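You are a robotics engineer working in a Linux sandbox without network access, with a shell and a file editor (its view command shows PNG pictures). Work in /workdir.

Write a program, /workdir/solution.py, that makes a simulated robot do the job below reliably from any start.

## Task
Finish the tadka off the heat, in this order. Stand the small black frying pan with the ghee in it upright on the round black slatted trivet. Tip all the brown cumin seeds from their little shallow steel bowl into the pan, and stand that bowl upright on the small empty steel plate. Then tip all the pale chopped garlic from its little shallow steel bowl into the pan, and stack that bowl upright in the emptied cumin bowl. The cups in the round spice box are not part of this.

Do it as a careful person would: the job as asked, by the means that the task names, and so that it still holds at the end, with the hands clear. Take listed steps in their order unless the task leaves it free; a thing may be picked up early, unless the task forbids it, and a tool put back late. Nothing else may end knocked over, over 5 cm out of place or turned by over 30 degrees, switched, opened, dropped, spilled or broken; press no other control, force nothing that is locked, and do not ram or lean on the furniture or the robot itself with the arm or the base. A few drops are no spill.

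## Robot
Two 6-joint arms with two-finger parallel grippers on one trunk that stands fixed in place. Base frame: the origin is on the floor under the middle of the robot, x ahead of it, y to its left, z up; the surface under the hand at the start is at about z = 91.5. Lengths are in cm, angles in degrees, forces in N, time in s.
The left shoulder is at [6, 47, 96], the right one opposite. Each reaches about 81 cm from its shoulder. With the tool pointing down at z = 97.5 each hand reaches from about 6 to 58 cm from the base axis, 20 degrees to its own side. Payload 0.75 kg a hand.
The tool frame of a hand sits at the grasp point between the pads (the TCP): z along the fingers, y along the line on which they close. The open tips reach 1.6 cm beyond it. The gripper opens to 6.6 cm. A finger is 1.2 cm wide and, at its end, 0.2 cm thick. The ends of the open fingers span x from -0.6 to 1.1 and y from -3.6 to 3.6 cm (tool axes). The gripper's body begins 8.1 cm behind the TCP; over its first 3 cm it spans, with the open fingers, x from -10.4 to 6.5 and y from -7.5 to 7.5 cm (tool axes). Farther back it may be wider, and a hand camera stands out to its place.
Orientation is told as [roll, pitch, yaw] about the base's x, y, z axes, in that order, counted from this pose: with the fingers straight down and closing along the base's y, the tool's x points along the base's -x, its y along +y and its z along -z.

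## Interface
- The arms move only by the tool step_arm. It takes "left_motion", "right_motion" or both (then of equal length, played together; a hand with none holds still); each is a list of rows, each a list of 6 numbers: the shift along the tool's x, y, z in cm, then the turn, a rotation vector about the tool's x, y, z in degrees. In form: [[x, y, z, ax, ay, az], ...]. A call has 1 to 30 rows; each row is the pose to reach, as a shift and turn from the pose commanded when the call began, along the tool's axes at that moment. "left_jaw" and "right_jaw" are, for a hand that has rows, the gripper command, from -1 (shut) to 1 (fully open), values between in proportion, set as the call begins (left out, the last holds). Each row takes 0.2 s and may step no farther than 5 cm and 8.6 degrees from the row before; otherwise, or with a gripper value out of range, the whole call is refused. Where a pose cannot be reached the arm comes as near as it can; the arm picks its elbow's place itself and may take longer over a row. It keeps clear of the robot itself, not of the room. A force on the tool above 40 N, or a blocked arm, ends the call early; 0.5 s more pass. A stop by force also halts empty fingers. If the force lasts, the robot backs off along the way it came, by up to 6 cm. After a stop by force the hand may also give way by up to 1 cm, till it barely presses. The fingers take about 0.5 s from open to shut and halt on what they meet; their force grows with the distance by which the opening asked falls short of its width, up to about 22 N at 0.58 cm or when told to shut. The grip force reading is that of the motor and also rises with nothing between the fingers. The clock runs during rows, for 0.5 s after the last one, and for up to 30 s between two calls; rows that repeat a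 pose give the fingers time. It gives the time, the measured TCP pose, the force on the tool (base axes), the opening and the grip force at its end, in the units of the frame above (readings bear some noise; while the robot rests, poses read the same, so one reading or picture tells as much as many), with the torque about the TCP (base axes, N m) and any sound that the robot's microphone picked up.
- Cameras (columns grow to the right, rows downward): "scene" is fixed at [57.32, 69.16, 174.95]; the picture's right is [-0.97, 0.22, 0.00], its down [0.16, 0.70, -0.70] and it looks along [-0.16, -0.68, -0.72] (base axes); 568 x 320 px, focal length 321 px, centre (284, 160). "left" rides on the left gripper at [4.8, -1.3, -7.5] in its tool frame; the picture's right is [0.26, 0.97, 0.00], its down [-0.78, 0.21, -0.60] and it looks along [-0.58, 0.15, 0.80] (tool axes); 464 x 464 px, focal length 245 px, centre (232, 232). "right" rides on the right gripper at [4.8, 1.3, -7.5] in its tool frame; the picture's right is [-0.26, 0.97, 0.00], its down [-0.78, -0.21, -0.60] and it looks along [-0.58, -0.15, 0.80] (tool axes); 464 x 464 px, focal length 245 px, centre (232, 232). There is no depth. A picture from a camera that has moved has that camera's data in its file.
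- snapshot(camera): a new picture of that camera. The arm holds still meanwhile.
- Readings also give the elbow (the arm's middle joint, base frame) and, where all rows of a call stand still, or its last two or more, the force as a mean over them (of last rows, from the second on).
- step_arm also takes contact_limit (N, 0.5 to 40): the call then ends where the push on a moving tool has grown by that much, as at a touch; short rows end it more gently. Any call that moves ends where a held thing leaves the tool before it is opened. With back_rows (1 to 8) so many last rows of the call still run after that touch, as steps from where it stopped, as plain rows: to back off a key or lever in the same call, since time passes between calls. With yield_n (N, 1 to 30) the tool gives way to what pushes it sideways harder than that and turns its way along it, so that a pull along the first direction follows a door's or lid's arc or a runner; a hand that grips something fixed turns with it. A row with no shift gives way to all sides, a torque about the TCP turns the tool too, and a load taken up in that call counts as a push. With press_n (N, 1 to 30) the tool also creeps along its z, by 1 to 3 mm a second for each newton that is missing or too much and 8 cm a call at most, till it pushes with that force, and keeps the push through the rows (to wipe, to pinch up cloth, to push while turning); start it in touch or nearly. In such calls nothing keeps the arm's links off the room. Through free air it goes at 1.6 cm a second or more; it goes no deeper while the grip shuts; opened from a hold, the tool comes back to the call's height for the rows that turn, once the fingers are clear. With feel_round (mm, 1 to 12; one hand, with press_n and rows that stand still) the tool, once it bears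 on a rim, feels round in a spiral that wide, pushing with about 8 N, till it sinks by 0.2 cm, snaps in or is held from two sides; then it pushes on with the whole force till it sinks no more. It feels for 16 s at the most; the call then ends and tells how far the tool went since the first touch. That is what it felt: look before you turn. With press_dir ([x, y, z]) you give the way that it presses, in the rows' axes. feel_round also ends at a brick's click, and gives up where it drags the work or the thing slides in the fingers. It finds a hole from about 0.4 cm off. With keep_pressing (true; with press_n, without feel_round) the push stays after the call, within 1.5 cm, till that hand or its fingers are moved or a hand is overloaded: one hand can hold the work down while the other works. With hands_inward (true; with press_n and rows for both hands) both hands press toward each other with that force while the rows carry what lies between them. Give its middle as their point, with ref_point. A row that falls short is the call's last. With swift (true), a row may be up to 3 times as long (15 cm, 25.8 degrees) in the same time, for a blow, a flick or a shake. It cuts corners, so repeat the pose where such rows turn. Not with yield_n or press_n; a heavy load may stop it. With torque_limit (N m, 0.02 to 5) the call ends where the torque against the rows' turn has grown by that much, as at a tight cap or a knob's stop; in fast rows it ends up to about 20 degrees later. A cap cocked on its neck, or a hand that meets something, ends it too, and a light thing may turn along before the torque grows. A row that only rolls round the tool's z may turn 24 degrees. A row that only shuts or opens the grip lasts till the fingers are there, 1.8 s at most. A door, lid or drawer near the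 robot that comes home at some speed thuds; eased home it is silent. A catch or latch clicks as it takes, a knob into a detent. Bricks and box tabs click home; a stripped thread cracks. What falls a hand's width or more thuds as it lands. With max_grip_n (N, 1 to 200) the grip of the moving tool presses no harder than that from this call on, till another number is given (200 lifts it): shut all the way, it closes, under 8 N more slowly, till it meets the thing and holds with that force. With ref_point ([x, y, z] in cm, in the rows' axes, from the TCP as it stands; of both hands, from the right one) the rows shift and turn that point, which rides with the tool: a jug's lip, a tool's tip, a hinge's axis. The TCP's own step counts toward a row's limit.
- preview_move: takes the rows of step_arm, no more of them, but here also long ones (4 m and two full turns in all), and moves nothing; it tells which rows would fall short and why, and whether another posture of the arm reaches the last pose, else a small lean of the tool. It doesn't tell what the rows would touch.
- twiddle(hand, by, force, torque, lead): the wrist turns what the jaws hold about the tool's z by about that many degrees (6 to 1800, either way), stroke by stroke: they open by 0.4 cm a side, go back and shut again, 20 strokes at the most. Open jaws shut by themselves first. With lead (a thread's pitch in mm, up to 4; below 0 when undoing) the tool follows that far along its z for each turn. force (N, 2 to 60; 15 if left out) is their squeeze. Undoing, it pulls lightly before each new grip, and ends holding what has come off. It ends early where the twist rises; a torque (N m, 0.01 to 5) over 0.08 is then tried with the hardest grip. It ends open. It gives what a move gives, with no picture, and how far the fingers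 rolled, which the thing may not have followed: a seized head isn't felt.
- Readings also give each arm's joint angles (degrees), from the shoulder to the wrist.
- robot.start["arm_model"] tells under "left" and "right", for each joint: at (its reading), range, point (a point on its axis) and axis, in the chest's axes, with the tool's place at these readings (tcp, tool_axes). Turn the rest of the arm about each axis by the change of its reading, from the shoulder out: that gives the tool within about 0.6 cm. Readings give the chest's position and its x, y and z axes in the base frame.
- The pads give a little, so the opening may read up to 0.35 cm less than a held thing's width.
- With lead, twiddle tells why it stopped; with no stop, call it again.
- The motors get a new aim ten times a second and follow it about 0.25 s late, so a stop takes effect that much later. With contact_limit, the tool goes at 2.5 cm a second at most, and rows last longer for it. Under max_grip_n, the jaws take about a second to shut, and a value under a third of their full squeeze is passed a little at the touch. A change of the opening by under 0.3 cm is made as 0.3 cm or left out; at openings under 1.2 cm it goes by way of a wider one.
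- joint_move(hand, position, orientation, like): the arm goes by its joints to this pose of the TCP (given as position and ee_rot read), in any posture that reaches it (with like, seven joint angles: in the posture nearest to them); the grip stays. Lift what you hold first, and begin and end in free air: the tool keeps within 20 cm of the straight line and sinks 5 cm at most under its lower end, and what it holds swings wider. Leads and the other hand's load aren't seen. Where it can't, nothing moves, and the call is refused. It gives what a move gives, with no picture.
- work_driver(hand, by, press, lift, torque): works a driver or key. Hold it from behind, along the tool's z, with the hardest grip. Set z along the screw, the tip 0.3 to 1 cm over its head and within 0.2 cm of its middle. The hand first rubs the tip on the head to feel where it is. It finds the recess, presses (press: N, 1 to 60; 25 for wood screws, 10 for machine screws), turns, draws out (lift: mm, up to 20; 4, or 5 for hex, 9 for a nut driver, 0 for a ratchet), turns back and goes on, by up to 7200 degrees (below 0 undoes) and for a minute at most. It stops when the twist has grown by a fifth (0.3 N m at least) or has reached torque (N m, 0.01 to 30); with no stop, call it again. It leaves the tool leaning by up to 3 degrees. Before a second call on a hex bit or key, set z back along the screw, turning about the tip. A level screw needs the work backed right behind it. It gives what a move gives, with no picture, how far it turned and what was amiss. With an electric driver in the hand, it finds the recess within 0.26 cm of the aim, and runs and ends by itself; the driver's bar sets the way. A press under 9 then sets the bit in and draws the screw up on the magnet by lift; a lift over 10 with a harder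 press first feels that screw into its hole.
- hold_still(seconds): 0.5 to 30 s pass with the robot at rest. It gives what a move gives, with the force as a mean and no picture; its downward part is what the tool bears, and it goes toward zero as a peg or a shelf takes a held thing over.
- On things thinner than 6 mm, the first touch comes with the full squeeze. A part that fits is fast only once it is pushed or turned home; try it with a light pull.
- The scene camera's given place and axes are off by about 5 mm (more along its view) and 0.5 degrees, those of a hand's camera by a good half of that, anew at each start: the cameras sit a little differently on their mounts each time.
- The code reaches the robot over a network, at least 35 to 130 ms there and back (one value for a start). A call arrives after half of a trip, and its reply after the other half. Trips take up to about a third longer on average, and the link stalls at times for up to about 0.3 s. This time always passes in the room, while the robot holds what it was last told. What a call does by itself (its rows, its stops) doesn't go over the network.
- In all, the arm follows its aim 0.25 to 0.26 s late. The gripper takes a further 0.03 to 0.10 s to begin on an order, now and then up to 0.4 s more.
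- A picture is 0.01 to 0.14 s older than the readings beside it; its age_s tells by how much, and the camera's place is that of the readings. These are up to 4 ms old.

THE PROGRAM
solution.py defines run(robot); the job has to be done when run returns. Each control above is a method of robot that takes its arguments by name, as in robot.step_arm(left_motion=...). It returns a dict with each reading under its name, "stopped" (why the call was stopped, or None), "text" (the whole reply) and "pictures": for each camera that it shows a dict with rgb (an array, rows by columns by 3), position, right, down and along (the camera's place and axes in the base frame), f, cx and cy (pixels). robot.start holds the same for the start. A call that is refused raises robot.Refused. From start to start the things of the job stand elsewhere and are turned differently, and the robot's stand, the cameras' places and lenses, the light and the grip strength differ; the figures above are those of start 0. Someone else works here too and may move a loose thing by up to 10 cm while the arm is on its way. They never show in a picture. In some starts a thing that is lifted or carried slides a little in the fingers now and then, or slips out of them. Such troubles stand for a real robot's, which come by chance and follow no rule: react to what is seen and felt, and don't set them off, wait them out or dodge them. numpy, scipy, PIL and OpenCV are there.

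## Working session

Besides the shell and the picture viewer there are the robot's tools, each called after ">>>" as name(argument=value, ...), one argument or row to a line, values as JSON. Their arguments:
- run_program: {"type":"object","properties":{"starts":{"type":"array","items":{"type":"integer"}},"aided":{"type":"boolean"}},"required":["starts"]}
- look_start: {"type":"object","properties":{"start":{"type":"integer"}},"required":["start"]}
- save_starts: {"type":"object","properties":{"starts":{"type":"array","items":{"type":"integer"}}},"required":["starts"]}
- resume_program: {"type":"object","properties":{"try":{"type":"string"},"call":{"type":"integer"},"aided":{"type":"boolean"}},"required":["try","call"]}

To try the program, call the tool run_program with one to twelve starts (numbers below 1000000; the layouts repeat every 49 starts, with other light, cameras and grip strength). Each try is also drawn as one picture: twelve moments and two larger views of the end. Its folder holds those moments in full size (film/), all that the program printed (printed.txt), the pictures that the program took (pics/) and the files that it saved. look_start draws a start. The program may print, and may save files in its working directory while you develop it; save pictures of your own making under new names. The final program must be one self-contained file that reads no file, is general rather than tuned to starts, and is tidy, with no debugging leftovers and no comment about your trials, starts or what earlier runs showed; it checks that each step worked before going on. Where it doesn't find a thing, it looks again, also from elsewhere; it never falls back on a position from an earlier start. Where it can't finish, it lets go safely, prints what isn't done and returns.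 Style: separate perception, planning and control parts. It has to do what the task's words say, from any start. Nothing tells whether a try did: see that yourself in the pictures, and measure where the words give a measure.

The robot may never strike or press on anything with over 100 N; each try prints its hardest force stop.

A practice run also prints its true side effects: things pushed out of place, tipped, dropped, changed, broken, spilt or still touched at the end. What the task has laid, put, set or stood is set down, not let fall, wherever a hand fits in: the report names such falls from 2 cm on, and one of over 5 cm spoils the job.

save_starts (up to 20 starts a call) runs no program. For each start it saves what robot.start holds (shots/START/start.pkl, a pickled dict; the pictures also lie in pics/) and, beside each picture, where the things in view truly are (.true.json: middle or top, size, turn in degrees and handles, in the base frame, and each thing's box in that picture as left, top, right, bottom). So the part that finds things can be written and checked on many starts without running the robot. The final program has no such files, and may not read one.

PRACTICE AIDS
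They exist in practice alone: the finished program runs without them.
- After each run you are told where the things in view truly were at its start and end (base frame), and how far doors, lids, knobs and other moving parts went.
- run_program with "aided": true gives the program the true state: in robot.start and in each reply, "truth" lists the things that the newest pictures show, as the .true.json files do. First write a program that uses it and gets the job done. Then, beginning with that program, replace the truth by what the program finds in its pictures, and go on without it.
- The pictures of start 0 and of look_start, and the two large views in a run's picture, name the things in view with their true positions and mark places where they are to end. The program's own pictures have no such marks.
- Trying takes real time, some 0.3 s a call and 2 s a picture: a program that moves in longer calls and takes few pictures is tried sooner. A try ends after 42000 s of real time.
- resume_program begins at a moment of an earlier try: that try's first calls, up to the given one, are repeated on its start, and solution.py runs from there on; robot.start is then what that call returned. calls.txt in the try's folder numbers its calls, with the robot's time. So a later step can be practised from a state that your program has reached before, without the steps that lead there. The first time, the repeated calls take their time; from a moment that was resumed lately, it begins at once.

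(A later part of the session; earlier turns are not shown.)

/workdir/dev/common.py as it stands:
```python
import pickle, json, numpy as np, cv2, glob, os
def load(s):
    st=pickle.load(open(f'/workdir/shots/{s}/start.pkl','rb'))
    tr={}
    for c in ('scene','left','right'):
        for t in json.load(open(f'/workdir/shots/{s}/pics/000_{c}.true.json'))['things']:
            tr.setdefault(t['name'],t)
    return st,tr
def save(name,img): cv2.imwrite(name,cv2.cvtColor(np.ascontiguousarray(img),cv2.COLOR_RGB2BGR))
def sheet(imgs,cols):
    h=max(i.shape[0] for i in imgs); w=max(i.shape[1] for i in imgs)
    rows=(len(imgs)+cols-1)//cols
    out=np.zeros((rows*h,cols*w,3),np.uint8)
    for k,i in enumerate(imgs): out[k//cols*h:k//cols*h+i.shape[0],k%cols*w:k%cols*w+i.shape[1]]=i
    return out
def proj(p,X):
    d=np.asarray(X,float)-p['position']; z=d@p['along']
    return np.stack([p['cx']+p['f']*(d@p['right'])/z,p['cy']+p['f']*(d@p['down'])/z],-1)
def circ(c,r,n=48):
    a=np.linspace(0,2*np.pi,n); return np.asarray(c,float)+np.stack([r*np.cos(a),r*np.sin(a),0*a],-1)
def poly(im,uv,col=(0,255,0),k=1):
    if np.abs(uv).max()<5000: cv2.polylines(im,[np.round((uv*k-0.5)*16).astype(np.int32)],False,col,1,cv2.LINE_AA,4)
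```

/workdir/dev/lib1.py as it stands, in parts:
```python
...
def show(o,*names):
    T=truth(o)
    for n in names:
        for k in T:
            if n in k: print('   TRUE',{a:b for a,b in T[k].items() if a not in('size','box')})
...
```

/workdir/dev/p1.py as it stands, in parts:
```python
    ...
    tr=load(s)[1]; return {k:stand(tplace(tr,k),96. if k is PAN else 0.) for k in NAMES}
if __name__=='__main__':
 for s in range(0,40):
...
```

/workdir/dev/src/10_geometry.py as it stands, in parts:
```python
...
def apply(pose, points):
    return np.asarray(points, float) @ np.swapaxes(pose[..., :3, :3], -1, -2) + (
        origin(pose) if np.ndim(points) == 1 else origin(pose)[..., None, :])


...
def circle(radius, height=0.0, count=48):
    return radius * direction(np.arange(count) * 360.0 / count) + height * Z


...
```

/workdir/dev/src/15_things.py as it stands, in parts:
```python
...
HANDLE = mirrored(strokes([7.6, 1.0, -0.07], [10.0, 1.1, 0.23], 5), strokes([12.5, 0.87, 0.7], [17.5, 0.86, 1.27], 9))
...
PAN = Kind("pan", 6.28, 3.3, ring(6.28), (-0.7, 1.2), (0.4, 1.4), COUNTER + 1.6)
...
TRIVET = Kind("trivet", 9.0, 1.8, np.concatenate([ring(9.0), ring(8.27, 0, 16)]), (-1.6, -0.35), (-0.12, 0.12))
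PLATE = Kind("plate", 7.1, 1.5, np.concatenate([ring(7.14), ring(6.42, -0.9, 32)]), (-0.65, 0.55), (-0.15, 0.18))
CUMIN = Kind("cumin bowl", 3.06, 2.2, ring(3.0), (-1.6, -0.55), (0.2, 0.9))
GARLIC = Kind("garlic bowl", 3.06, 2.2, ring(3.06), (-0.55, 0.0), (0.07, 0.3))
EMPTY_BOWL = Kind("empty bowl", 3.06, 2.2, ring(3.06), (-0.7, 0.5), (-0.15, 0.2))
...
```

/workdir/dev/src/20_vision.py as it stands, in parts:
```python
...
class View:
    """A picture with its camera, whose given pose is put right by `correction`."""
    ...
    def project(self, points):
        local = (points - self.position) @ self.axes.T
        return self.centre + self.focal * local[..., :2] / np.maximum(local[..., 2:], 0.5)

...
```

```bash
cd /workdir/dev; cat src/30_plan.py src/40_arm.py
```

```text
# ----------------------------------------------------------------------------
# Planning. A layout maps each kind of thing to its pose.
# ----------------------------------------------------------------------------

# The hand with its fingertips at the origin, pointing down and along x, so that its camera looks straight down.
HAND = turn(Y, -35.0) @ FINGERS_DOWN @ turn(Z, 180.0) @ shift(-FINGERTIP)
RIM_DEPTH = 1.15
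BOWL_BALLS = np.c_[circle(2.0, -1.1, 8), np.full(8, 1.1)]
PAN_LIFT = 4.0
GOOD_ENOUGH = 2.5  # merit, which counts about the cm that are to spare


def rim_grip(side):
    """The tool's pose on a bowl, pinching its left (+1) or right (-1) wall."""
    return shift(side * 3.0 * Y) @ turn(X, -side * 9.0) @ shift([0.7, 0.0, -RIM_DEPTH]) @ HAND


def handle_grip(radius=8.9, lean=0.0, depth=3.0):
    """The tool's pose on the pan, astride its handle."""
    return stand(handle_point(radius), 180.0) @ turn(X, lean) @ HAND @ rise(depth)


def yaw_of(pose):
    return heading(pose[..., :3, 0])


def obstacles(layout, without=None):
    """Upright cylinders, as rows of the top's middle and the radius."""
    rows = [[*origin(pose), kind.radius] for kind, pose in layout.items() if kind is not without]
    if PAN in layout and without is not PAN:
        rows += [[*apply(layout[PAN], handle_point(radius) + 0.5 * Z), 1.3] for radius in (8, 11, 14, 16.5, 19)]
    return np.array(rows)


def shortfall(poses, balls, cylinders, floor, margin=1.3):
    """By how much each pose must rise for its balls to clear the floor and the cylinders."""
    centres, radii = apply(poses, balls[:, :3]), balls[:, 3]
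    gaps = np.maximum(apart(centres[..., None, :], cylinders) - cylinders[:, 3], 0.0)
    overlap = (radii[:, None] + margin) ** 2 - gaps ** 2
    needed = np.where(overlap > 0, cylinders[:, 2] + np.sqrt(np.abs(overlap)), 0.0).max(-1)
    return (np.maximum(needed, floor + radii) - centres[..., 2]).max(-1)


def bowl_lift(bowls, grip, cylinders):
    """By how much each pose of a held bowl must rise for it and the hand to pass freely."""
    return np.maximum(np.maximum(shortfall(bowls, BOWL_BALLS, cylinders, COUNTER + 2.4, 1.9),
                                 shortfall(bowls @ grip, HAND_BALLS, cylinders, CLUTTER + 0.6)), 0.0)


def facing(kin, place, sense):
    """Poses at a place, turned to one side of the way from the shoulder, and what each turn costs."""
    turns = np.arange(15.0, 111.0, 7.5)
    return stand(place, heading(place - kin.shoulder) + sense * turns), np.abs(turns - 35.0) / 200


@dataclass
class Plan:
    merit: float
    poses: np.ndarray


def best(merits, poses, costs=0.0):
    index = np.argmax(np.minimum(merits, GOOD_ENOUGH) - costs)
    return Plan(min(merits[index], GOOD_ENOUGH), poses[index])


def plan_stance(kin, grip, sense, place, layout, bowl):
    """The pose in which a bowl at that place is best taken or set down.

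    `sense` tells to which side the hand is turned: its wrist cannot roll from one to the other while it carries.
    """
    bowls, costs = facing(kin, place, sense)
    slack = kin.slack(np.stack([bowls, rise(3.0) @ bowls], 1) @ grip)
    cylinders = obstacles(layout, bowl)
    tall = cylinders[(cylinders[:, 2] > place[2] + 1.5) & (apart(cylinders, place) > cylinders[:, 3] - bowl.radius)]
    room = (apart(tall, place) - tall[:, 3]).min(initial=99.0) - bowl.radius - 1.0
    crowding = np.maximum(shortfall(bowls @ grip, HAND_BALLS, cylinders, CLUTTER, 2.5), 0.0)
    return best(np.minimum(np.minimum(slack, room), GOOD_ENOUGH - 1.5 * crowding), bowls, costs)


def plan_pour(kin, grip, sense, layout, bowl, last_tilt=125.0):
    """The poses of a held bowl as it tips about its lip, low over the pan."""
    pan, tilts = origin(layout[PAN]), np.r_[0.0, 25.0, np.linspace(50.0, last_tilt, 7)]
    aside = -np.sign(origin(grip)[1])
    frames, costs = facing(kin, pan + 2.0 * Z, sense)
    held_back = shift(-np.interp(tilts, [0, 50], [4.0, 0.0])[:, None] * direction(heading(pan - kin.shoulder)))
    paths = []
    for bearing in (45.0, 60.0, 75.0, 90.0, 105.0):
        lip = direction(aside * bearing)
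        tipping = shift(-1.0 * lip) @ turn(np.cross(Z, lip), tilts) @ shift(-bowl.radius * lip)
        paths.append(held_back @ frames[:, None] @ tipping)
    paths = np.concatenate(paths)
    lifts = bowl_lift(paths, grip, obstacles(layout, bowl))
    paths = rise(lifts) @ paths
    return best(kin.slack(paths @ grip), paths, np.tile(costs, 5) + 0.25 * lifts[:, 2:].mean(1))


def plan_carry(kin, grip, start, goal, layout, bowl):
    """The tool's way from one pose of a held bowl to another, no higher than it has to be."""
    bowls = line(start, goal, 1.5, 4.0)
    lifts = bowl_lift(bowls, grip, obstacles(layout, bowl))
    lifts[-1] = 0.0
    steps = np.abs(np.subtract.outer(np.arange(len(lifts)), np.arange(len(lifts))))
    lifts = (lifts - 0.6 * np.maximum(steps - 1, 0)).max(1)
    path = [kin.within_reach(pose, 0.6) for pose in rise(lifts) @ bowls @ grip]
    return through(np.array([start @ grip, rise(lifts[0]) @ start @ grip, *path, goal @ grip]))


def plan_route(kin, start, goal_angles):
    """The empty hand's way by its joints, arching over what stands on the counter."""
    first = kin.inverse(start)
    share = np.linspace(0.0, 1.0, int(np.abs(goal_angles - first).max() / 5) + 8)[:, None]
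    direct = first + (goal_angles - first) * np.interp(share, [0.08, 0.92], [0, 1])
    arch = np.interp(share, [0, 0.2, 0.8, 1], [0, 1, 1, 0]) * [0, 1, 0, 0, 0, 0]
    for lift in np.arange(0.0, 30.0, 2.0):
        path = kin.forward(direct + lift * arch)
        lowest = (apply(path, HAND_BALLS[:, :3])[..., 2] - HAND_BALLS[:, 3]).min(1)
        if np.minimum(lowest, origin(path)[:, 2] - 3.0)[arch[:, 1] == 1].min() > COUNTER + 10.0:
            break
    return path[1:]


def pan_way(start, goal):
    """The pan's poses from where it stands, up, across and down."""
    return np.array([start, *line(rise(PAN_LIFT) @ start, rise(PAN_LIFT) @ goal, 4.0, 12.0), goal])


def pan_on_trivet(layout, yaw):
    return stand(origin(layout[TRIVET]) + PAN.height * Z, yaw)


def plan_swing(kin, pan, yaw):
    """The tool's way as its loose jaws turn the standing pan by the handle, leaning as far as reach demands."""
    angle = wrap(yaw - yaw_of(pan))
    share = np.linspace(0.0, 1.0, int(abs(angle) / 2) + 6)
    pans = pan @ turn(Z, (angle + 4.0 * np.sign(angle)) * share)
    leans = np.sign(angle) * np.arange(0.0, 50.0, 5.0)
    paths = np.array([pans @ handle_grip(11.5, lean * (1 - share), 2.4) for lean in leans])
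    return best(kin.slack(np.concatenate([rise(3.0) @ paths[:, :1], paths], 1)), paths, np.abs(leans) / 30)


def plan_pan(kin, layout, room_left):
    """The pan's poses where it is gripped and where it is set down.

    `room_left` maps headings of the handle on the trivet to the merit of the steps that follow.
    """
    pan = layout[PAN]
    toward = wrap(heading(kin.shoulder - origin(pan)) - yaw_of(pan))
    swings = np.sign(toward) * np.arange(0.0, abs(toward) + 1.0, 4.0)
    options = list(itertools.product(swings, room_left))
    ends = np.array([[pan @ turn(Z, swing), pan_on_trivet(layout, yaw)] for swing, yaw in options])
    merits = [min(kin.slack(pan_way(*pair) @ handle_grip()), room_left[yaw]) for pair, (_, yaw) in zip(ends, options)]
    costs = [1.4 * (swing != 0) + abs(swing) / 25 + abs(wrap(yaw - yaw_of(pan) - swing)) / 300 for swing, yaw in options]
    return best(np.array(merits), ends, np.array(costs))


def relay_places(view, layout, bowl):
    """Places on the bare counter where a bowl can be left for the other hand, and the room round each."""
    places = grid(at_height(WORK_AREA[0], COUNTER), [WORK_AREA[1][0], 24.0, 0.0], [29, 21, 1])
    cylinders = obstacles(layout, bowl)
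    room = (apart(places[:, None], cylinders) - cylinders[:, 3]).min(1) - bowl.radius
    free = (room > 1.5) & bare_counter(view, places, bowl.radius + 1.5)
    places, room = places[free], np.minimum(room[free], 5.0)
    return places + bowl.height * Z, room + 2.0 * bare_counter(view, places, bowl.radius + 3.5)


# ----------------------------------------------------------------------------
# Control: one arm
# ----------------------------------------------------------------------------

JOINT_LAG = np.array([0.15, 0.97, 0.45, 0.25, 0.22, 0.2])  # by how much friction holds each joint back


class Setback(Exception):
    """Something did not work out; the step can be tried again."""


class Arm:
    """Follows tool paths, leading the joints by their friction and allowing for their sag."""

    def __init__(self, robot, side):
        self.robot, self.side = robot, side
        self.kin = Kinematics(robot.start["arm_model"][side], np.array(robot.start["chest position"]))
        self.read(robot.start)
        self.aim, self.lead = self.reading, np.zeros(6)
        self.mount = mount_error(robot.start["pictures"][side], self.reading, self.gap)
        self.skew_doubt = 4.0 ** 2 * np.eye(3)
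        self.bowl_grip = rim_grip(1 if side == "right" else -1)

    @property
    def pose(self):
        return self.kin.actual(self.reading)

    def read(self, reply):
        turned = Rotation.from_euler("xyz", reply[self.side + "_ee_rot"], degrees=True).as_rotvec(degrees=True)
        self.reading = shift(reply[self.side + "_position"]) @ turn(turned) @ FINGERS_DOWN
        self.gap = reply[self.side + "_finger_gap"]

    def view(self):
        view = View(self.robot.snapshot(camera=self.side)["pictures"][self.side],
                    self.pose @ self.mount @ inv(self.reading))
        view.hide_fingers(self.pose, self.gap)
        return view

    def learn_skew(self, *sightings):
        """Corrects the tool's orientation so that two sightings of one thing agree.

        Each is the tool's pose as read, and the thing's place in the tool's frame.
        """
        (first, a), (second, b) = [(self.kin.actual(reading), place) for reading, place in sightings]
        miss = apply(second, b) - apply(first, a)
        if norm(miss) > 0.2 * norm(b - a) + 0.3:
            return
        effect = np.radians(second[:3, :3] @ np.cross(np.eye(3), b) - first[:3, :3] @ np.cross(np.eye(3), a))
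        noise = np.diag([0.12, 0.12, 0.4]) ** 2
        gain = self.skew_doubt @ effect.T @ inv(effect @ self.skew_doubt @ effect.T + noise)
        self.kin.skew = self.kin.skew @ turn(gain @ miss)
        self.skew_doubt = (np.eye(3) - gain @ effect) @ self.skew_doubt + 0.8 ** 2 * np.eye(3)

    def commands(self, path):
        """The poses to command so that the tool follows the path, and the joints' lead at each."""
        kin, aim = self.kin, self.kin.actual(self.aim)
        before = kin.inverse(self.pose)
        waist, led = before[0], kin.forward(before + self.lead)
        sag, twist = origin(aim) - origin(led), rotation_vector(aim @ inv(led))
        lead, poses, leads = self.lead, [self.aim], []
        for angles in kin.inverse(path):
            lead = np.clip(lead + 8 * JOINT_LAG * (angles - before), -JOINT_LAG, JOINT_LAG)
            before, led, swung = angles, kin.forward(angles + lead), turn(Z, angles[0] - waist)
            pose = turn(apply(swung, twist)) @ led
            pose[:3, 3] = origin(led) + apply(swung, sag)
            steps = line(poses[-1], kin.as_read(kin.within_reach(pose, 0.1)), 4.8, 8.3)
            poses.extend(steps)
            leads.extend([lead] * len(steps))
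        return np.array(poses[1:]), leads

    def send(self, poses, **options):
        """One call of step_arm. Returns why it stopped early, or None."""
        local = inv(self.aim) @ poses
        rows = np.hstack([origin(local), rotation_vector(local)]).round(4).tolist()
        reply = self.robot.step_arm(**{self.side + "_motion": rows}, **options)
        self.read(reply)
        if not reply["stopped"]:
            self.aim = poses[-1]
        elif "row's line" in reply["stopped"]:
            self.aim = poses[np.argmin(norm(origin(poses) - origin(self.reading), axis=1))]
        else:
            self.aim, self.lead = self.reading, np.zeros(6)
        return reply["stopped"]

    def follow(self, path, **options):
        """Returns whether the path was run to its end. Only a move that feels for a touch may end early."""
        poses, leads = self.commands(path)
        for part in np.array_split(np.arange(len(poses)), (len(poses) + 29) // 30):
            self.lead = leads[part[-1]]
            stopped = self.send(poses[part], **options)
            if stopped and "contact_limit" not in options:
                raise Setback(f"the {self.side} arm was stopped: {stopped}")
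            if stopped:
                return False
        return True

    def move(self, goal, step=1.5, **options):
        return self.follow(line(self.pose, goal, step), **options)

    def settle(self, goal, tolerance=0.2, step=1.5):
        """Moves to the goal, and corrects until the readings agree with it."""
        for _ in range(3):
            if norm(origin(goal) - origin(self.pose)) > tolerance:
                self.move(goal, step)

    def lift(self, height, step=1.0):
        self.move(self.kin.within_reach(rise(height) @ self.pose), step)

    def travel(self, angles):
        """Takes the empty hand there, first up out of whatever it is among."""
        if np.abs(angles - self.kin.inverse(self.pose)).max() > 3.0:
            if origin(self.pose)[2] < COUNTER + 9.0:
                self.lift(COUNTER + 10.0 - origin(self.pose)[2])
            self.follow(plan_route(self.kin, self.pose, angles))

    def jaws(self, gap):
        self.send(np.array([self.aim] * 3), **{self.side + "_jaw": 2 * gap / FULL_GAP - 1})
```

```bash
cd /workdir/dev; cat src/50_job.py hook.py env.py build.sh
```

```text
# ----------------------------------------------------------------------------
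# Control: the job
# ----------------------------------------------------------------------------

WORKABLE = 0.8  # the least merit of a plan that is chosen freely
RIM_OPENING = 2.4
NESTED = 0.6  # by how much a stacked bowl's rim stands over the lower one's


@dataclass
class Load:
    """A thing in a hand."""

    arm: Arm
    kind: Kind
    grip: np.ndarray  # the tool's pose in the thing's frame
    source: np.ndarray  # the pose that it was taken from
    sense: int = 0

    @property
    def pose(self):
        return self.arm.pose @ inv(self.grip)


class Cook:
    def __init__(self, robot):
        self.robot = robot
        self.arms = [Arm(robot, "left"), Arm(robot, "right")]
        self.holds = list(itertools.product(self.arms, (1, -1)))
        self.layout, self.lost = {}, {PAN, TRIVET, PLATE, CUMIN, GARLIC}
        self.emptied = set()
        self.load = None
        self.scene_bias, self.scene_places = np.zeros(3), {}

    # Looking

    def appearance(self, kind):
        return EMPTY_BOWL if kind in self.emptied else kind

    def others(self, kind):
        """Where the things stand that this one could be taken for."""
        held = self.load.kind if self.load else None
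        return [origin(pose) for other, pose in self.layout.items()
                if other not in (kind, held, *self.lost) and abs(other.radius - kind.radius) < 1.0]

    def scene_view(self):
        return View(self.robot.snapshot(camera="scene")["pictures"]["scene"], shift(-self.scene_bias))

    def viewpoints(self):
        """Views of the work area, from ever more places."""
        self.park()
        yield self.scene_view(), True
        for y, arm in itertools.product((26.0, 0.0), self.arms):
            place = np.array([30.0, y * np.sign(arm.kin.shoulder[1]), COUNTER + 24.0])
            self.park(but=arm)
            arm.travel(arm.kin.inverse(stand(place, heading(place - arm.kin.shoulder) + 20.0) @ HAND))
            yield arm.view(), False
        for arm in self.arms:
            arm.travel(arm.kin.home + [60.0 * np.sign(arm.kin.shoulder[1]), 0, 0, 0, 0, 0])
        yield self.scene_view(), True

    def survey(self):
        """Finds the things whose place is not known."""
        views = self.viewpoints()
        while self.lost:
            view, from_scene = next(views, (None, False))
            if view is None:
                raise Setback("not found: " + ", ".join(kind.name for kind in self.lost))
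            for kind in [kind for kind in (PAN, TRIVET, PLATE, CUMIN, GARLIC) if kind in self.lost]:
                pose = find(view, self.appearance(kind), at_height(WORK_AREA[0], kind.top), [*WORK_AREA[1], 0.0],
                            self.others(kind), counter_tones(view))
                if pose is not None:
                    self.layout[kind] = pose
                    self.lost.remove(kind)
                    if from_scene:
                        self.scene_places[kind] = origin(pose) + self.scene_bias

    def learn_scene_bias(self, kind):
        """Shifts what only the scene camera has seen by its error on a thing that a hand has now seen."""
        if kind in self.scene_places:
            change = (self.scene_places.pop(kind) - origin(self.layout[kind]) - self.scene_bias) * [1, 1, 0]
            if norm(change) < 4.0:
                change *= 0.4 if self.scene_bias.any() else 0.8
                self.scene_bias = self.scene_bias + change
                for other in self.scene_places:
                    self.layout[other] = shift(-change) @ self.layout[other]

    def hand_view(self, arm):
        """A view from that hand. If it holds something, that is measured anew and left out of the view."""
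        view, load = arm.view(), self.load
        if load:
            pose = find_in_grip(view, self.appearance(load.kind), arm.pose, load.pose)
            if pose is not None:
                load.grip = inv(pose) @ arm.pose
            view.hide_thing(load.kind, load.pose)
        return view

    def sight(self, view, kind, look=None):
        """Finds a thing in a hand's view. Returns how far it is from where it was thought to be."""
        before = self.layout[kind]
        for spread in ([2.0, 2.0, 1.3], [12.0, 12.0, 1.8]):
            pose = find(view, look or self.appearance(kind), origin(before), spread, self.others(kind))
            if pose is not None:
                self.layout[kind] = pose if kind is PAN and not look else stand(origin(pose), yaw_of(before))
                return apart(origin(pose), origin(before))
        self.lost.add(kind)
        raise Setback(f"the {kind.name} is not where it was")

    def inspect(self, arm, kind, tool_pose, heights):
        """Comes down over a thing in stages, finds it at each, and so learns the hand's errors.

        `tool_pose` gives, from the layout as it then is, the pose that the heights count from.
        """
        self.park(but=arm)
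        if arm.gap < FULL_GAP - 0.3:
            arm.jaws(FULL_GAP)
        for _ in range(3):
            sightings = []
            for height in heights:
                goal = arm.kin.within_reach(rise(height) @ tool_pose())
                if not sightings:
                    arm.travel(arm.kin.inverse(goal))
                arm.settle(goal, 0.5)
                moved = self.sight(arm.view(), kind)
                sightings.append((arm.reading, apply(inv(arm.pose), origin(self.layout[kind]))))
                if moved > 4.0:
                    break
            else:
                break
        else:
            raise Setback(f"the {kind.name} does not stay in one place")
        arm.learn_skew(*sightings[-2:])
        height_error = apply(arm.pose, sightings[-1][1])[2] - kind.top
        if kind is not PAN and abs(height_error) < 1.4:
            arm.kin.height_error += height_error
        self.layout[kind] = stand(apply(arm.pose, sightings[-1][1]), yaw_of(self.layout[kind]))
        self.learn_scene_bias(kind)

    def look_down_on(self, arm, kind, sense, heights):
        def tool_pose():
            place = origin(self.layout[kind])
            return stand(place, heading(place - arm.kin.shoulder) + sense * 25.0) @ shift(-3.0 * X) @ HAND

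        self.inspect(arm, kind, tool_pose, heights)

    # Holding and letting go

    def park(self, but=None):
        for arm in self.arms:
            if arm is not but:
                arm.travel(arm.kin.home)

    def check_load(self):
        """Raises if the hand has lost what it held."""
        load = self.load
        if load.arm.gap < (0.9 if load.kind is PAN else 0.1):
            self.load = None
            place = origin(load.pose)
            self.layout[load.kind] = stand(at_height(place, load.kind.top), yaw_of(load.pose))
            raise Setback(f"the {load.kind.name} is not in the hand")

    def carry(self, goal):
        """Takes the load to a pose in free air."""
        load = self.load
        if load.kind is PAN:
            path = line(load.pose, goal, 1.5, 3.0) @ load.grip
        else:
            path = plan_carry(load.arm.kin, load.grip, load.pose, goal, self.layout, load.kind)
        load.arm.follow(path)
        self.check_load()
        load.arm.settle(goal @ load.grip, 0.3)

    def set_down(self, pose, push=0.15):
        """Lowers the load to that pose or until it bears, lets go and lifts the hand away."""
        load, arm = self.load, self.load.arm
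        goal = rise(-push) @ pose @ load.grip
        arm.settle(rise(1.0) @ goal, 0.15, 0.6)
        for limit in (6.0, 9.0, 12.0):
            ended = arm.move(goal, 0.25, contact_limit=limit)
            self.check_load()
            if origin(arm.pose)[2] - origin(goal)[2] < (0.25 if ended else 0.8):
                break
        self.layout[load.kind] = stand(at_height(origin(load.pose), origin(pose)[2]), yaw_of(pose))
        arm.jaws(5.0 if load.kind is PAN else RIM_OPENING)
        self.load = None
        arm.lift(5.0, 0.7)

    def recover(self):
        """Puts back whatever is still held, and gets the hands free."""
        if self.load:
            self.check_load()
            self.carry(rise(PAN_LIFT if self.load.kind is PAN else 2.5) @ self.load.source)
            self.set_down(self.load.source)
        for arm in self.arms:
            if arm.gap < 2.2:
                arm.jaws(arm.gap + 2.0)

    # The pan

    def room_left(self, yaw):
        """The merit of fetching and tipping the bowls when the handle on the trivet points that way."""
        layout = {**self.layout, PAN: pan_on_trivet(self.layout, yaw)}
        merits = [max(self.stance(hold, origin(layout[bowl]), bowl, layout).merit for hold in self.holds)
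                  for bowl in (CUMIN, GARLIC)]
        return min(*merits, max(plan_pour(arm.kin, arm.bowl_grip, sense, layout, GARLIC).merit
                                for arm, sense in self.holds))

    def move_pan(self):
        arm = min(self.arms, key=lambda a: apart(a.kin.shoulder, apply(self.layout[PAN], handle_point(19.0))))
        self.look_down_on(arm, TRIVET, -1, (16.0, 7.0))
        toward = heading(arm.kin.shoulder - origin(self.layout[TRIVET]))
        room_left = {yaw: self.room_left(yaw) for yaw in toward + np.arange(-100.0, 101.0, 10.0)}

        def plan():
            """The swing that the handle needs, if any, the tool's first pose, and where the pan is to stand."""
            start, goal = plan_pan(arm.kin, self.layout, room_left).poses
            if abs(wrap(yaw_of(start) - yaw_of(self.layout[PAN]))) < 1.0:
                return None, start @ handle_grip(), goal
            swing = plan_swing(arm.kin, self.layout[PAN], yaw_of(start)).poses
            return swing, swing[0], goal

        for _ in range(4):
            self.inspect(arm, PAN, lambda: plan()[1], (13.0, 5.0))
            swing, first, goal = plan()
            arm.jaws(5.0)
            arm.settle(arm.kin.within_reach(rise(4.0) @ first), 0.4)
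            arm.settle(first, 0.2, 0.7)
            if swing is None:
                break
            arm.jaws(3.4)
            arm.follow(swing)
            arm.jaws(5.0)
            self.layout[PAN] = arm.pose @ inv(handle_grip(11.5, 0.0, 2.4))
            arm.lift(6.0)
        else:
            raise Setback("the pan's handle is out of reach")
        arm.jaws(0.0)
        self.load = Load(arm, PAN, inv(self.layout[PAN]) @ arm.pose, self.layout[PAN])
        self.check_load()
        self.carry(rise(PAN_LIFT) @ self.layout[PAN])
        level_grip = self.load.grip
        self.hand_view(arm)
        self.load.grip = level_grip
        for _ in range(3):
            self.carry(rise(PAN_LIFT) @ pan_on_trivet(self.layout, yaw_of(goal)))
            moved = self.sight(self.hand_view(arm), TRIVET)
            self.load.grip = level_grip
            if moved < 2.0:
                break
        self.set_down(pan_on_trivet(self.layout, yaw_of(goal)))
        arm.jaws(FULL_GAP)
        arm.move(arm.kin.within_reach(rise(11.0) @ self.layout[PAN] @ handle_grip(6.0)))
        view = arm.view()
        self.sight(view, PAN)
        view.hide_thing(PAN, self.layout[PAN])
        self.sight(view, TRIVET)
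        if apart(origin(self.layout[PAN]), origin(self.layout[TRIVET])) > 2.5:
            raise Setback("the pan does not stand on the middle of the trivet")

    # The bowls

    def stance(self, hold, place, bowl, layout=None):
        arm, sense = hold
        return plan_stance(arm.kin, arm.bowl_grip, sense, place, layout or self.layout, bowl)

    def take(self, hold, bowl):
        arm, sense = hold

        def stance():
            plan = self.stance(hold, origin(self.layout[bowl]), bowl)
            if plan.merit < -0.5:
                raise Setback(f"the {bowl.name} is out of the {arm.side} hand's reach")
            return plan.poses

        self.inspect(arm, bowl, lambda: stance() @ shift(-2.5 * X) @ arm.bowl_grip, (14.0, 4.5))
        pose = stance()
        arm.jaws(RIM_OPENING)
        arm.settle(rise(2.5) @ pose @ arm.bowl_grip, 0.2, 1.0)
        arm.settle(pose @ arm.bowl_grip, 0.12, 0.6)
        arm.jaws(0.0)
        self.load = Load(arm, bowl, arm.bowl_grip, pose, sense)
        self.check_load()
        arm.lift(2.2, 0.6)
        self.check_load()
        self.hand_view(arm)

    def plan_relay(self, bowl, givers, takers):
        """The place on the counter, and the holds, by which a bowl best goes from one hand to the other.

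        `givers` and `takers` map holds to the merit of what they have to do before and after.
        """
        start, options = origin(self.load.pose if self.load else self.layout[bowl]), []
        for place, room in zip(*relay_places(self.counter_view, self.layout, bowl)):
            merits = {hold: self.stance(hold, place, bowl).merit for hold in self.holds}
            giver, taker = (max(group, key=lambda h: min(group[h], merits[h])) for group in (givers, takers))
            merit = min(givers[giver], merits[giver], merits[taker], takers[taker])
            if merit > 0:
                options.append((merit + 0.3 * room - 0.02 * apart(place, start), place, giver, taker))
        if not options:
            raise Setback(f"no place to pass the {bowl.name} on")
        return max(options, key=lambda option: option[0])[1:]

    def fetch(self, bowl, use, then=lambda hold: 0.0):
        """Gets a bowl into a hand that can do with it what `use` rates; `then` rates what follows."""
        uses = {hold: use(hold) for hold in self.holds}
        if self.load:
            givers = {(self.load.arm, self.load.sense): GOOD_ENOUGH}
        else:
            givers = {hold: self.stance(hold, origin(self.layout[bowl]), bowl).merit for hold in self.holds}
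        uses = {hold: merit - 0.4 * (then(hold) < WORKABLE) for hold, merit in uses.items()}
        hold = max(givers, key=lambda h: min(givers[h], uses[h]))
        if min(givers[hold], uses[hold]) < min(WORKABLE, max(uses.values()), max(givers.values())):
            place, giver, hold = self.plan_relay(bowl, givers, uses)
            if not self.load:
                self.take(giver, bowl)
            pose = self.stance(giver, place, bowl).poses
            self.carry(rise(2.0) @ pose)
            self.hand_view(giver[0])
            self.set_down(pose)
        if not self.load:
            self.take(hold, bowl)

    def resting_place(self, target):
        """Where a bowl's rim will be when it stands on the plate or in the other bowl."""
        return origin(self.layout[target]) + Z * (PLATE_FLOOR - PLATE.height + CUMIN.height if target is PLATE else NESTED)

    def tip(self, bowl, target):
        self.fetch(bowl, lambda h: plan_pour(h[0].kin, h[0].bowl_grip, h[1], self.layout, bowl).merit,
                   lambda h: self.stance(h, self.resting_place(target), bowl).merit)
        load, arm = self.load, self.load.arm

        def plan():
            return plan_pour(arm.kin, load.grip, load.sense, self.layout, bowl).poses

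        for _ in range(3):
            self.carry(plan()[0])
            if self.sight(self.hand_view(arm), PAN, PAN_RIM) < 2.5:
                break
        poses = plan()
        arm.settle(poses[0] @ load.grip, 0.3)
        arm.follow(through(poses, 2.0, 5.0) @ load.grip)
        self.check_load()
        self.emptied.add(bowl)
        arm.view()
        arm.follow(through(poses[::-1], 2.0, 7.0) @ load.grip)
        self.check_load()

    def put(self, bowl, target):
        def stance(hold):
            return self.stance(hold, self.resting_place(target), bowl)

        self.fetch(bowl, lambda hold: stance(hold).merit)
        load, arm = self.load, self.load.arm
        hold, offset = (arm, load.sense), np.zeros(3)
        clearance = 3.0 if target is PLATE else 2.6
        if target is not PLATE:
            aside = shift([-5.0, -4.0 * np.sign(origin(load.grip)[1]), clearance + 0.4])
            for _ in range(3):
                self.carry(stance(hold).poses @ aside)
                view = self.hand_view(arm)
                moved = self.sight(view, target)
                self.sight(view, PLATE)
                if moved < 1.5:
                    break
            offset = origin(self.layout[target]) - origin(self.layout[PLATE])
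        for _ in range(4):
            self.carry(rise(clearance) @ stance(hold).poses)
            moved = self.sight(self.hand_view(arm), PLATE)
            self.layout[target] = shift(offset) @ self.layout[PLATE]
            if moved < 1.0:
                break
        if target is PLATE:
            self.set_down(stance(hold).poses)
        else:
            self.set_down(rise(RIM_DEPTH + 0.45 - NESTED) @ stance(hold).poses, 0.0)
        arm.jaws(FULL_GAP)
        arm.move(arm.kin.within_reach(rise(5.5) @ stance(hold).poses @ shift(-2.5 * X) @ arm.bowl_grip))
        arm.view()

    def attempt(self, step):
        for _ in range(3):
            try:
                self.survey()
                return step() or True
            except Setback as setback:
                print(setback)
                try:
                    self.recover()
                except Setback as setback:
                    print(setback)
        return False


def run(robot):
    cook = Cook(robot)
    cook.counter_view = cook.scene_view()
    steps = [("stand the pan on the trivet", cook.move_pan),
             ("tip the cumin into the pan", lambda: cook.tip(CUMIN, PLATE)),
             ("stand the cumin bowl on the plate", lambda: cook.put(CUMIN, PLATE)),
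             ("tip the garlic into the pan", lambda: cook.tip(GARLIC, CUMIN)),
             ("stack the garlic bowl in the cumin bowl", lambda: cook.put(GARLIC, CUMIN))]
    while steps and cook.attempt(steps[0][1]):
        steps.pop(0)
    cook.park()
    for name, _ in steps:
        print("Not done:", name)


# ---- development hook ----
import pickle, time, traceback
LOG=[]; OUT=open('dev.txt','w'); DEPTH=[0]; TRUTH={}; NOW=[0]
np.set_printoptions(precision=2,suppress=True,linewidth=200)
def say(*a): print(' '*DEPTH[0],*a,file=OUT,flush=True)
TN={'pan':'small frying pan','trivet':'trivet','plate':'chilli plate','cumin bowl':'cumin bowl','garlic bowl':'garlic bowl'}
def tplace(kind):
    t=TRUTH.get(TN.get(kind.name))
    if not t: return None
    c=np.array(t['centre'])
    if kind.name=='pan': c=c-6.65*direction(t['yaw']); c[2]+=.7
    else: c[2]+=kind.height/2
    return c
def short(a):
    if isinstance(a,Kind): return a.name
    if isinstance(a,Arm): return a.side
    if isinstance(a,tuple): return '('+','.join(map(short,a))+')'
    if isinstance(a,np.ndarray) and a.shape==(4,4): return '%s@%.0f'%(origin(a).round(1),yaw_of(a))
    return '' if callable(a) or isinstance(a,(View,dict)) else str(a)
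def trace(cls,name,after=None):
    f=getattr(cls,name)
    def g(s,*a,**k):
        say('%.0f'%NOW[0],name,*map(short,a)); DEPTH[0]+=1
        try:
            r=f(s,*a,**k)
            if after: after(s,r,*a)
            return r
        except Setback as e: say('!!',e); raise
        finally: DEPTH[0]-=1
    setattr(cls,name,g)
def tsay(k):
    t=TRUTH.get(TN.get(k.name)); return 'true %s yaw %s tilt %s'%(tplace(k),t['yaw'],t['tilt']) if t else ''
for n in('move_pan','tip','put','take','recover'): trace(Cook,n)
trace(Cook,'set_down',lambda s,r,*a:say([k.name+' '+tsay(k) for k in(PAN,CUMIN,GARLIC)]) if TRUTH else 0)
trace(Cook,'inspect',lambda s,r,arm,k,*a:say('=',short(s.layout[k]),'skew',rotation_vector(arm.kin.skew).round(1),'h %.2f'%arm.kin.height_error,'bias',s.scene_bias[:2]))
trace(Cook,'plan_relay',lambda s,r,*a:say(r[0],short(r[1]),short(r[2])))
_sight=Cook.sight
def sight(s,view,kind,*a,**k):
    r=_sight(s,view,kind,*a,**k); say('sight #%d'%view.no,kind.name,short(s.layout[kind]),'moved %.1f'%r,tsay(kind)); return r
Cook.sight=sight
_find=find
def find(view,kind,*a,**k):
    p=_find(view,kind,*a,**k); LOG[view.no]['fits'].append((kind.name,p,a[:2]))
    if p is None: say('none #%d'%view.no,kind.name,a[0],a[1])
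    return p
_fig=find_in_grip
def find_in_grip(view,kind,tool,expected,*a):
    p=_fig(view,kind,tool,expected,*a); LOG[view.no]['fits'].append((kind.name,p,(tool,expected))); L=COOK[0].load
    if p is None: say('grip #%d none'%view.no)
    else:
        d=(handle_grip() if kind is PAN else L.arm.bowl_grip)@inv(tool)@p
        say('grip #%d'%view.no,origin(d),rotation_vector(d).round(1),'gap',L.arm.gap,'at',origin(p),'tilt %.0f'%np.degrees(np.arccos(min(p[2,2],1))),tsay(L.kind))
    return p
_vi=View.__init__
def vi(s,picture,correction=np.eye(4)):
    _vi(s,picture,correction); s.no=len(LOG); LOG.append(dict(picture=picture,correction=correction,fits=[],hidden=s.hidden,truth=dict(TRUTH),t=NOW[0]))
View.__init__=vi
_av=Arm.view
def av(s):
    v=_av(s); LOG[v.no].update(tool=s.pose,gap=s.gap,side=s.side,hidden=v.hidden.copy()); return v
Arm.view=av
_follow=Arm.follow
def follow(s,path,**k):
    r=_follow(s,path,**k); e=origin(s.pose)-origin(path[-1]); sl=s.kin.slack(path)
    if norm(e)>1.0 or sl<0 or k: say('.',s.side[0],origin(path[-1]).round(1),'err',e,'slack %.1f'%sl,k or '',r)
    return r
Arm.follow=follow
COOK=[]; _ci=Cook.__init__
def ci(s,r): COOK.append(s); _ci(s,r)
Cook.__init__=ci
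class Spy:
    def __init__(s,r): s.r=r; s.start=r.start; s.Refused=r.Refused; s.note(r.start)
    def note(s,o):
        TRUTH.update({t['name']:t for t in o.get('truth',[])}); NOW[0]=o.get('time_s',NOW[0])
        x=[l for l in o['text'].split('\n') if not l.startswith(('left_','right_','chest','time','picture','Pic')) and 'allow a turn' not in l] if 'time_s' in o and o is not s.start else []
        if x or o.get('stopped'): say('>>',o.get('stopped'),[l[:200] for l in x if not o.get('stopped') or o['stopped'] not in l])
        return o
    def __getattr__(s,n): return lambda *a,**k: s.note(getattr(s.r,n)(*a,**k))
_run=run
def run(robot):
    try: _run(Spy(robot))
    except Exception: say(traceback.format_exc()); print(traceback.format_exc()[-400:])
    for a in COOK[0].arms: say(a.side,'mount',origin(a.mount))
    pickle.dump(LOG,open('log.pkl','wb'))
import glob
for _f in sorted(glob.glob('/workdir/dev/src/*.py')): exec(compile(open(_f).read(),_f,'exec'))
from common import load,save,sheet,poly,circ
import pickle,sys,time
np.set_printoptions(precision=2,suppress=True,linewidth=200)
#!/bin/bash
# build.sh [clean]: solution.py from src (with the dev hook unless clean)
cd /workdir/dev; if [ "$1" = clean ]; then cat src/*.py > ../solution.py; else cat src/*.py hook.py > ../solution.py; fi; python -m py_compile ../solution.py && rm -rf ../__pycache__
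```

```bash
cd /workdir; grep -v "stops so far: 1, the hardest at 40 N'\]$" runs/011_start0/dev.txt | tail -22; ls runs/011_start0 runs/011_start0/film | head -40; cat runs/011_start0/printed.txt; cat dev/common.py; sed -n 20,40p runs/011_start0/calls.txt | cut -c1-200
```

```text
   254 inspect right garlic bowl  (14.0,4.5)
    none #32 empty bowl [32.98 -9.81 93.7 ] [2.0, 2.0, 1.3]
    sight #32 garlic bowl [37.5 -9.  94.6]@152 moved 4.6 true [ 39.2 -10.7  93.7] yaw -61.0 tilt 0
    sight #33 garlic bowl [38.3 -9.1 94.8]@152 moved 0.8 true [ 39.2 -10.7  93.7] yaw -61.0 tilt 0
    sight #34 garlic bowl [38.7 -9.7 93.5]@152 moved 0.8 true [ 39.2 -10.7  93.7] yaw -61.0 tilt 0
    = [ 38.8 -10.   93.7]@152 skew [ 3.5  2.5 -9.9] h -0.01 bias [ 1.19 -1.28]
   grip #35 [ 0.64  0.08 -0.11] [1.4 6.8 0. ] gap 0.44 at [38.38 -9.55 95.65] tilt 7 true [ 38.6 -10.3  95.7] yaw -46.0 tilt 1
  grip #36 [ 0.65  0.3  -0.4 ] [-6.7  6.9  0.5] gap 0.44 at [ 37.23 -31.59  97.96] tilt 8 true [ 36.6 -32.6  98.4] yaw -103.0 tilt 9
  sight #36 cumin bowl [ 33.  -25.7  94. ]@74 moved 2.0 true [ 33.6 -25.8  94.1] yaw -54.0 tilt 0
  sight #36 plate [ 34.  -25.4  93.3]@0 moved 1.0 true [ 34.5  -25.7   93.05] yaw 80.0 tilt 0
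  grip #37 [ 0.78  0.37 -0.4 ] [-9.8 11.5  0.4] gap 0.44 at [ 35.77 -31.33  97.73] tilt 6 true [ 35.2 -32.5  98.1] yaw -103.0 tilt 10
  sight #37 cumin bowl [ 32.9 -25.2  94.6]@74 moved 0.5 true [ 33.6 -25.8  94.1] yaw -54.0 tilt 0
  sight #37 plate [ 34.1 -24.5  93.5]@0 moved 1.0 true [ 34.5  -25.7   93.05] yaw 80.0 tilt 0
  grip #38 [ 0.65  0.45 -0.4 ] [-10.7   7.7   0.8] gap 0.44 at [ 32.64 -25.39  97.71] tilt 4 true [ 32.2 -26.2  98. ] yaw -102.0 tilt 16
  sight #38 plate [ 35.1 -24.2  93.5]@0 moved 1.0 true [ 34.5  -25.7   93.05] yaw 80.0 tilt 0
  grip #39 [ 0.69  0.5  -0.39] [-11.7  10.4   0.6] gap 0.44 at [ 33.98 -24.91  97.66] tilt 3 true [ 33.6 -25.8  98. ] yaw -104.0 tilt 14
  sight #39 plate [ 35.  -24.5  93.2]@0 moved 0.3 true [ 34.5  -25.7   93.05] yaw 80.0 tilt 0
  288 set_down [ 33.8 -25.3  95.9]@75 0.0
   . r [ 31.2 -25.9  96.5] err [ 0.17 -0.11  0.14] slack 8.1 {'contact_limit': 6.0} True
   ['pan true [40.12  6.36 96.5 ] yaw 122.0 tilt 0', 'cumin bowl true [ 33.8 -25.6  94.1] yaw -52.0 tilt 0', 'garlic bowl true [ 33.7 -25.8  95.9] yaw -104.0 tilt 6']
 left mount [-0.07  0.58  0.47]
 right mount [ 0.14 -0.19  0.26]
runs/011_start0:
calls.txt
dev.txt
film
film.png
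log.pkl
pics
printed.txt
solution.py

runs/011_start0/film:
00_0s.png
01_9s.png
02_37s.png
03_55s.png
04_72s.png
05_91s.png
06_119s.png
07_149s.png
08_182s.png
09_219s.png
10_272s.png
11_307s.png
the left arm was stopped: stopped in row 14 (left hand): the force on the tool passed its limit at 40 N (the readings are from after the stop); the commanded pose is now the measured one
the garlic bowl is not in the hand
import pickle, json, numpy as np, cv2, glob, os
def load(s):
    st=pickle.load(open(f'/workdir/shots/{s}/start.pkl','rb'))
    tr={}
    for c in ('scene','left','right'):
        for t in json.load(open(f'/workdir/shots/{s}/pics/000_{c}.true.json'))['things']:
            tr.setdefault(t['name'],t)
    return st,tr
def save(name,img): cv2.imwrite(name,cv2.cvtColor(np.ascontiguousarray(img),cv2.COLOR_RGB2BGR))
def sheet(imgs,cols):
    h=max(i.shape[0] for i in imgs); w=max(i.shape[1] for i in imgs)
    rows=(len(imgs)+cols-1)//cols
    out=np.zeros((rows*h,cols*w,3),np.uint8)
    for k,i in enumerate(imgs): out[k//cols*h:k//cols*h+i.shape[0],k%cols*w:k%cols*w+i.shape[1]]=i
    return out
def proj(p,X):
    d=np.asarray(X,float)-p['position']; z=d@p['along']
    return np.stack([p['cx']+p['f']*(d@p['right'])/z,p['cy']+p['f']*(d@p['down'])/z],-1)
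def circ(c,r,n=48):
    a=np.linspace(0,2*np.pi,n); return np.asarray(c,float)+np.stack([r*np.cos(a),r*np.sin(a),0*a],-1)
def poly(im,uv,col=(0,255,0),k=1):
    if np.abs(uv).max()<5000: cv2.polylines(im,[np.round((uv*k-0.5)*16).astype(np.int32)],False,col,1,cv2.LINE_AA,4)
20 36.5 s step_arm
21 38.3 s step_arm
22 41.5 s step_arm
23 42.3 s step_arm
24 42.4 s snapshot
25 44.4 s step_arm
26 44.5 s snapshot
27 49.7 s step_arm
28 49.8 s snapshot
29 52.2 s step_arm
30 52.3 s snapshot
31 54.0 s step_arm
32 55.1 s step_arm
33 55.9 s step_arm
34 57.7 s step_arm
35 58.6 s step_arm
36 59.4 s step_arm
37 60.6 s step_arm
38 63.5 s step_arm
39 64.9 s step_arm
40 66.9 s step_arm
```

View /workdir/runs/011_start0/film.png

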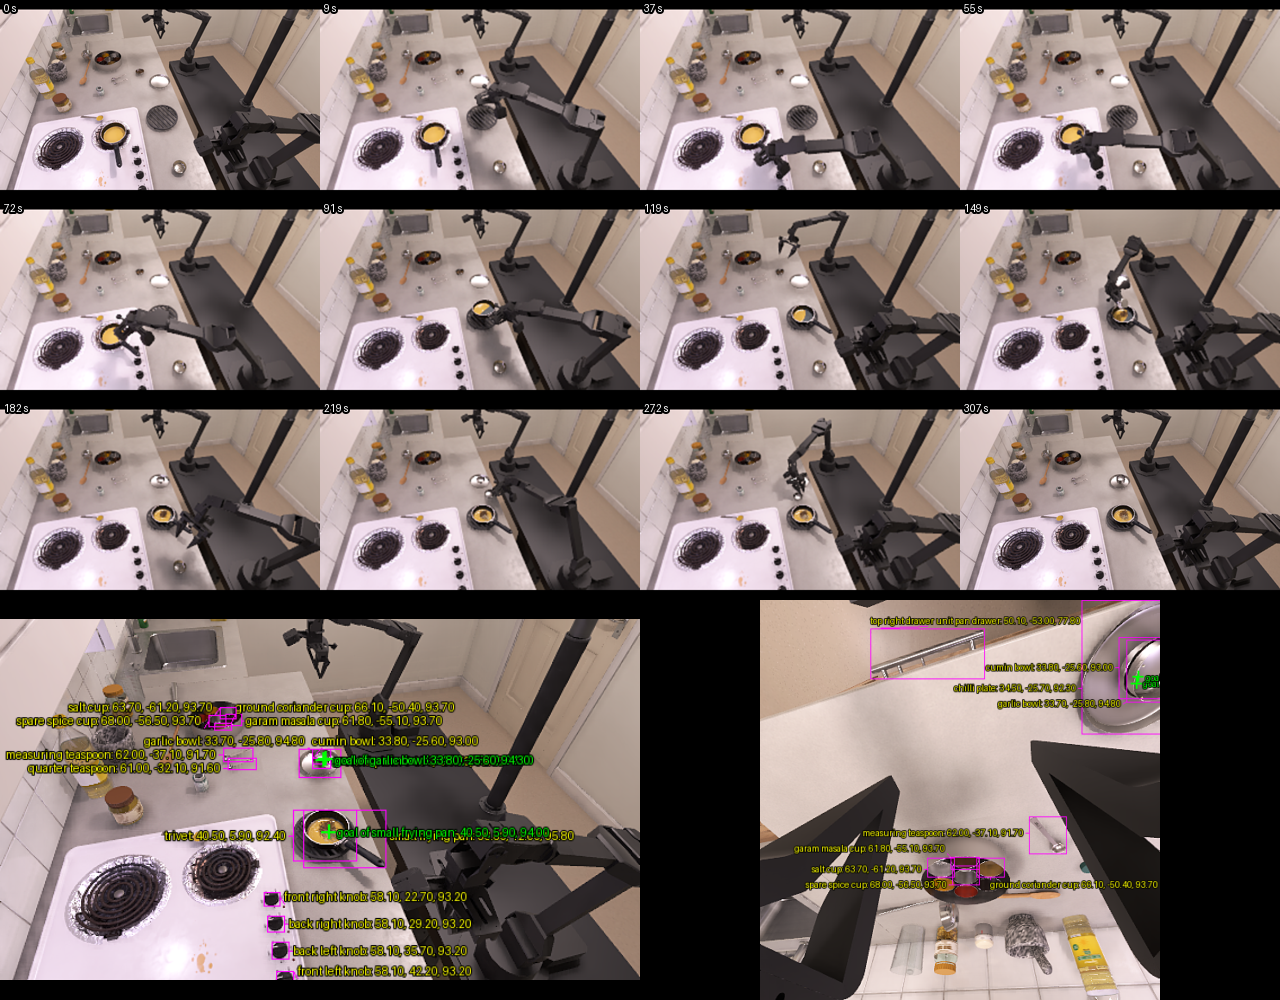

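```bash
cd /workdir/dev; cat > show.py <<'E'
# show.py RUN 'list of view numbers' cols scale [plain] -> a.png
from env import *
K={k.name:k for k in(PAN,TRIVET,PLATE,CUMIN,GARLIC,EMPTY_BOWL)}
def draw(L,n,plain=False):
    e=L[n]; v=View(e['picture'],e['correction']); im=np.ascontiguousarray(e['picture']['rgb']).copy()
    if not plain:
        for name,p,a in e['fits']:
            if p is None: continue
            o=K[name].outline
            if name=='pan': o=np.concatenate([o,HANDLE])
            for q in v.project(apply(p,o.mean(1))):
                if np.abs(q).max()<3000: cv2.circle(im,tuple(np.round(q).astype(int)),1,(0,255,0),-1)
    cv2.putText(im,'#%d %.0fs'%(n,e['t']),(4,20),0,.7,(255,0,0),2)
    return im
if __name__=='__main__':
    L=pickle.load(open(glob.glob('/workdir/runs/%s*/log.pkl'%sys.argv[1])[0],'rb'))
    s=float(sys.argv[4]); ims=[cv2.resize(draw(L,n,len(sys.argv)>5),None,fx=s,fy=s,interpolation=cv2.INTER_AREA if s<1 else cv2.INTER_CUBIC) for n in eval(sys.argv[2]) if n<len(L)]
    save('a.png',sheet(ims,int(sys.argv[3])))
E
python show.py 011 '[6,7,10,11,12,13,14,15,16,17,18,19]' 4 0.8; python - <<'E'
import json
for c in('scene','right'):
    d=json.load(open(f'/workdir/shots/0/pics/000_{c}.true.json')); print(d.keys())
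for t in d['things']:
    if 'bowl' in t['name'] or 'plate' in t['name']: print(t)
E
```

```text
dict_keys(['time_s', 'things'])
dict_keys(['time_s', 'things'])
{'name': 'cumin bowl', 'centre': [46.4, -38.7, 92.6], 'size': [6.2, 6.2, 2.2], 'yaw': -86.0, 'tilt': 0, 'foot_top_z': [91.5, 93.7], 'box': [303, 189, 334, 226]}
{'name': 'chilli plate', 'centre': [34.5, -25.7, 92.3], 'size': [14.4, 14.0, 1.5], 'yaw': 80.0, 'tilt': 0, 'foot_top_z': [91.5, 93.0], 'box': [375, 0, 464, 154]}
{'name': 'garlic bowl', 'centre': [39.8, 36.5, 92.6], 'size': [6.2, 6.2, 2.2], 'yaw': 4.0, 'tilt': 0, 'foot_top_z': [91.5, 93.7]}
```

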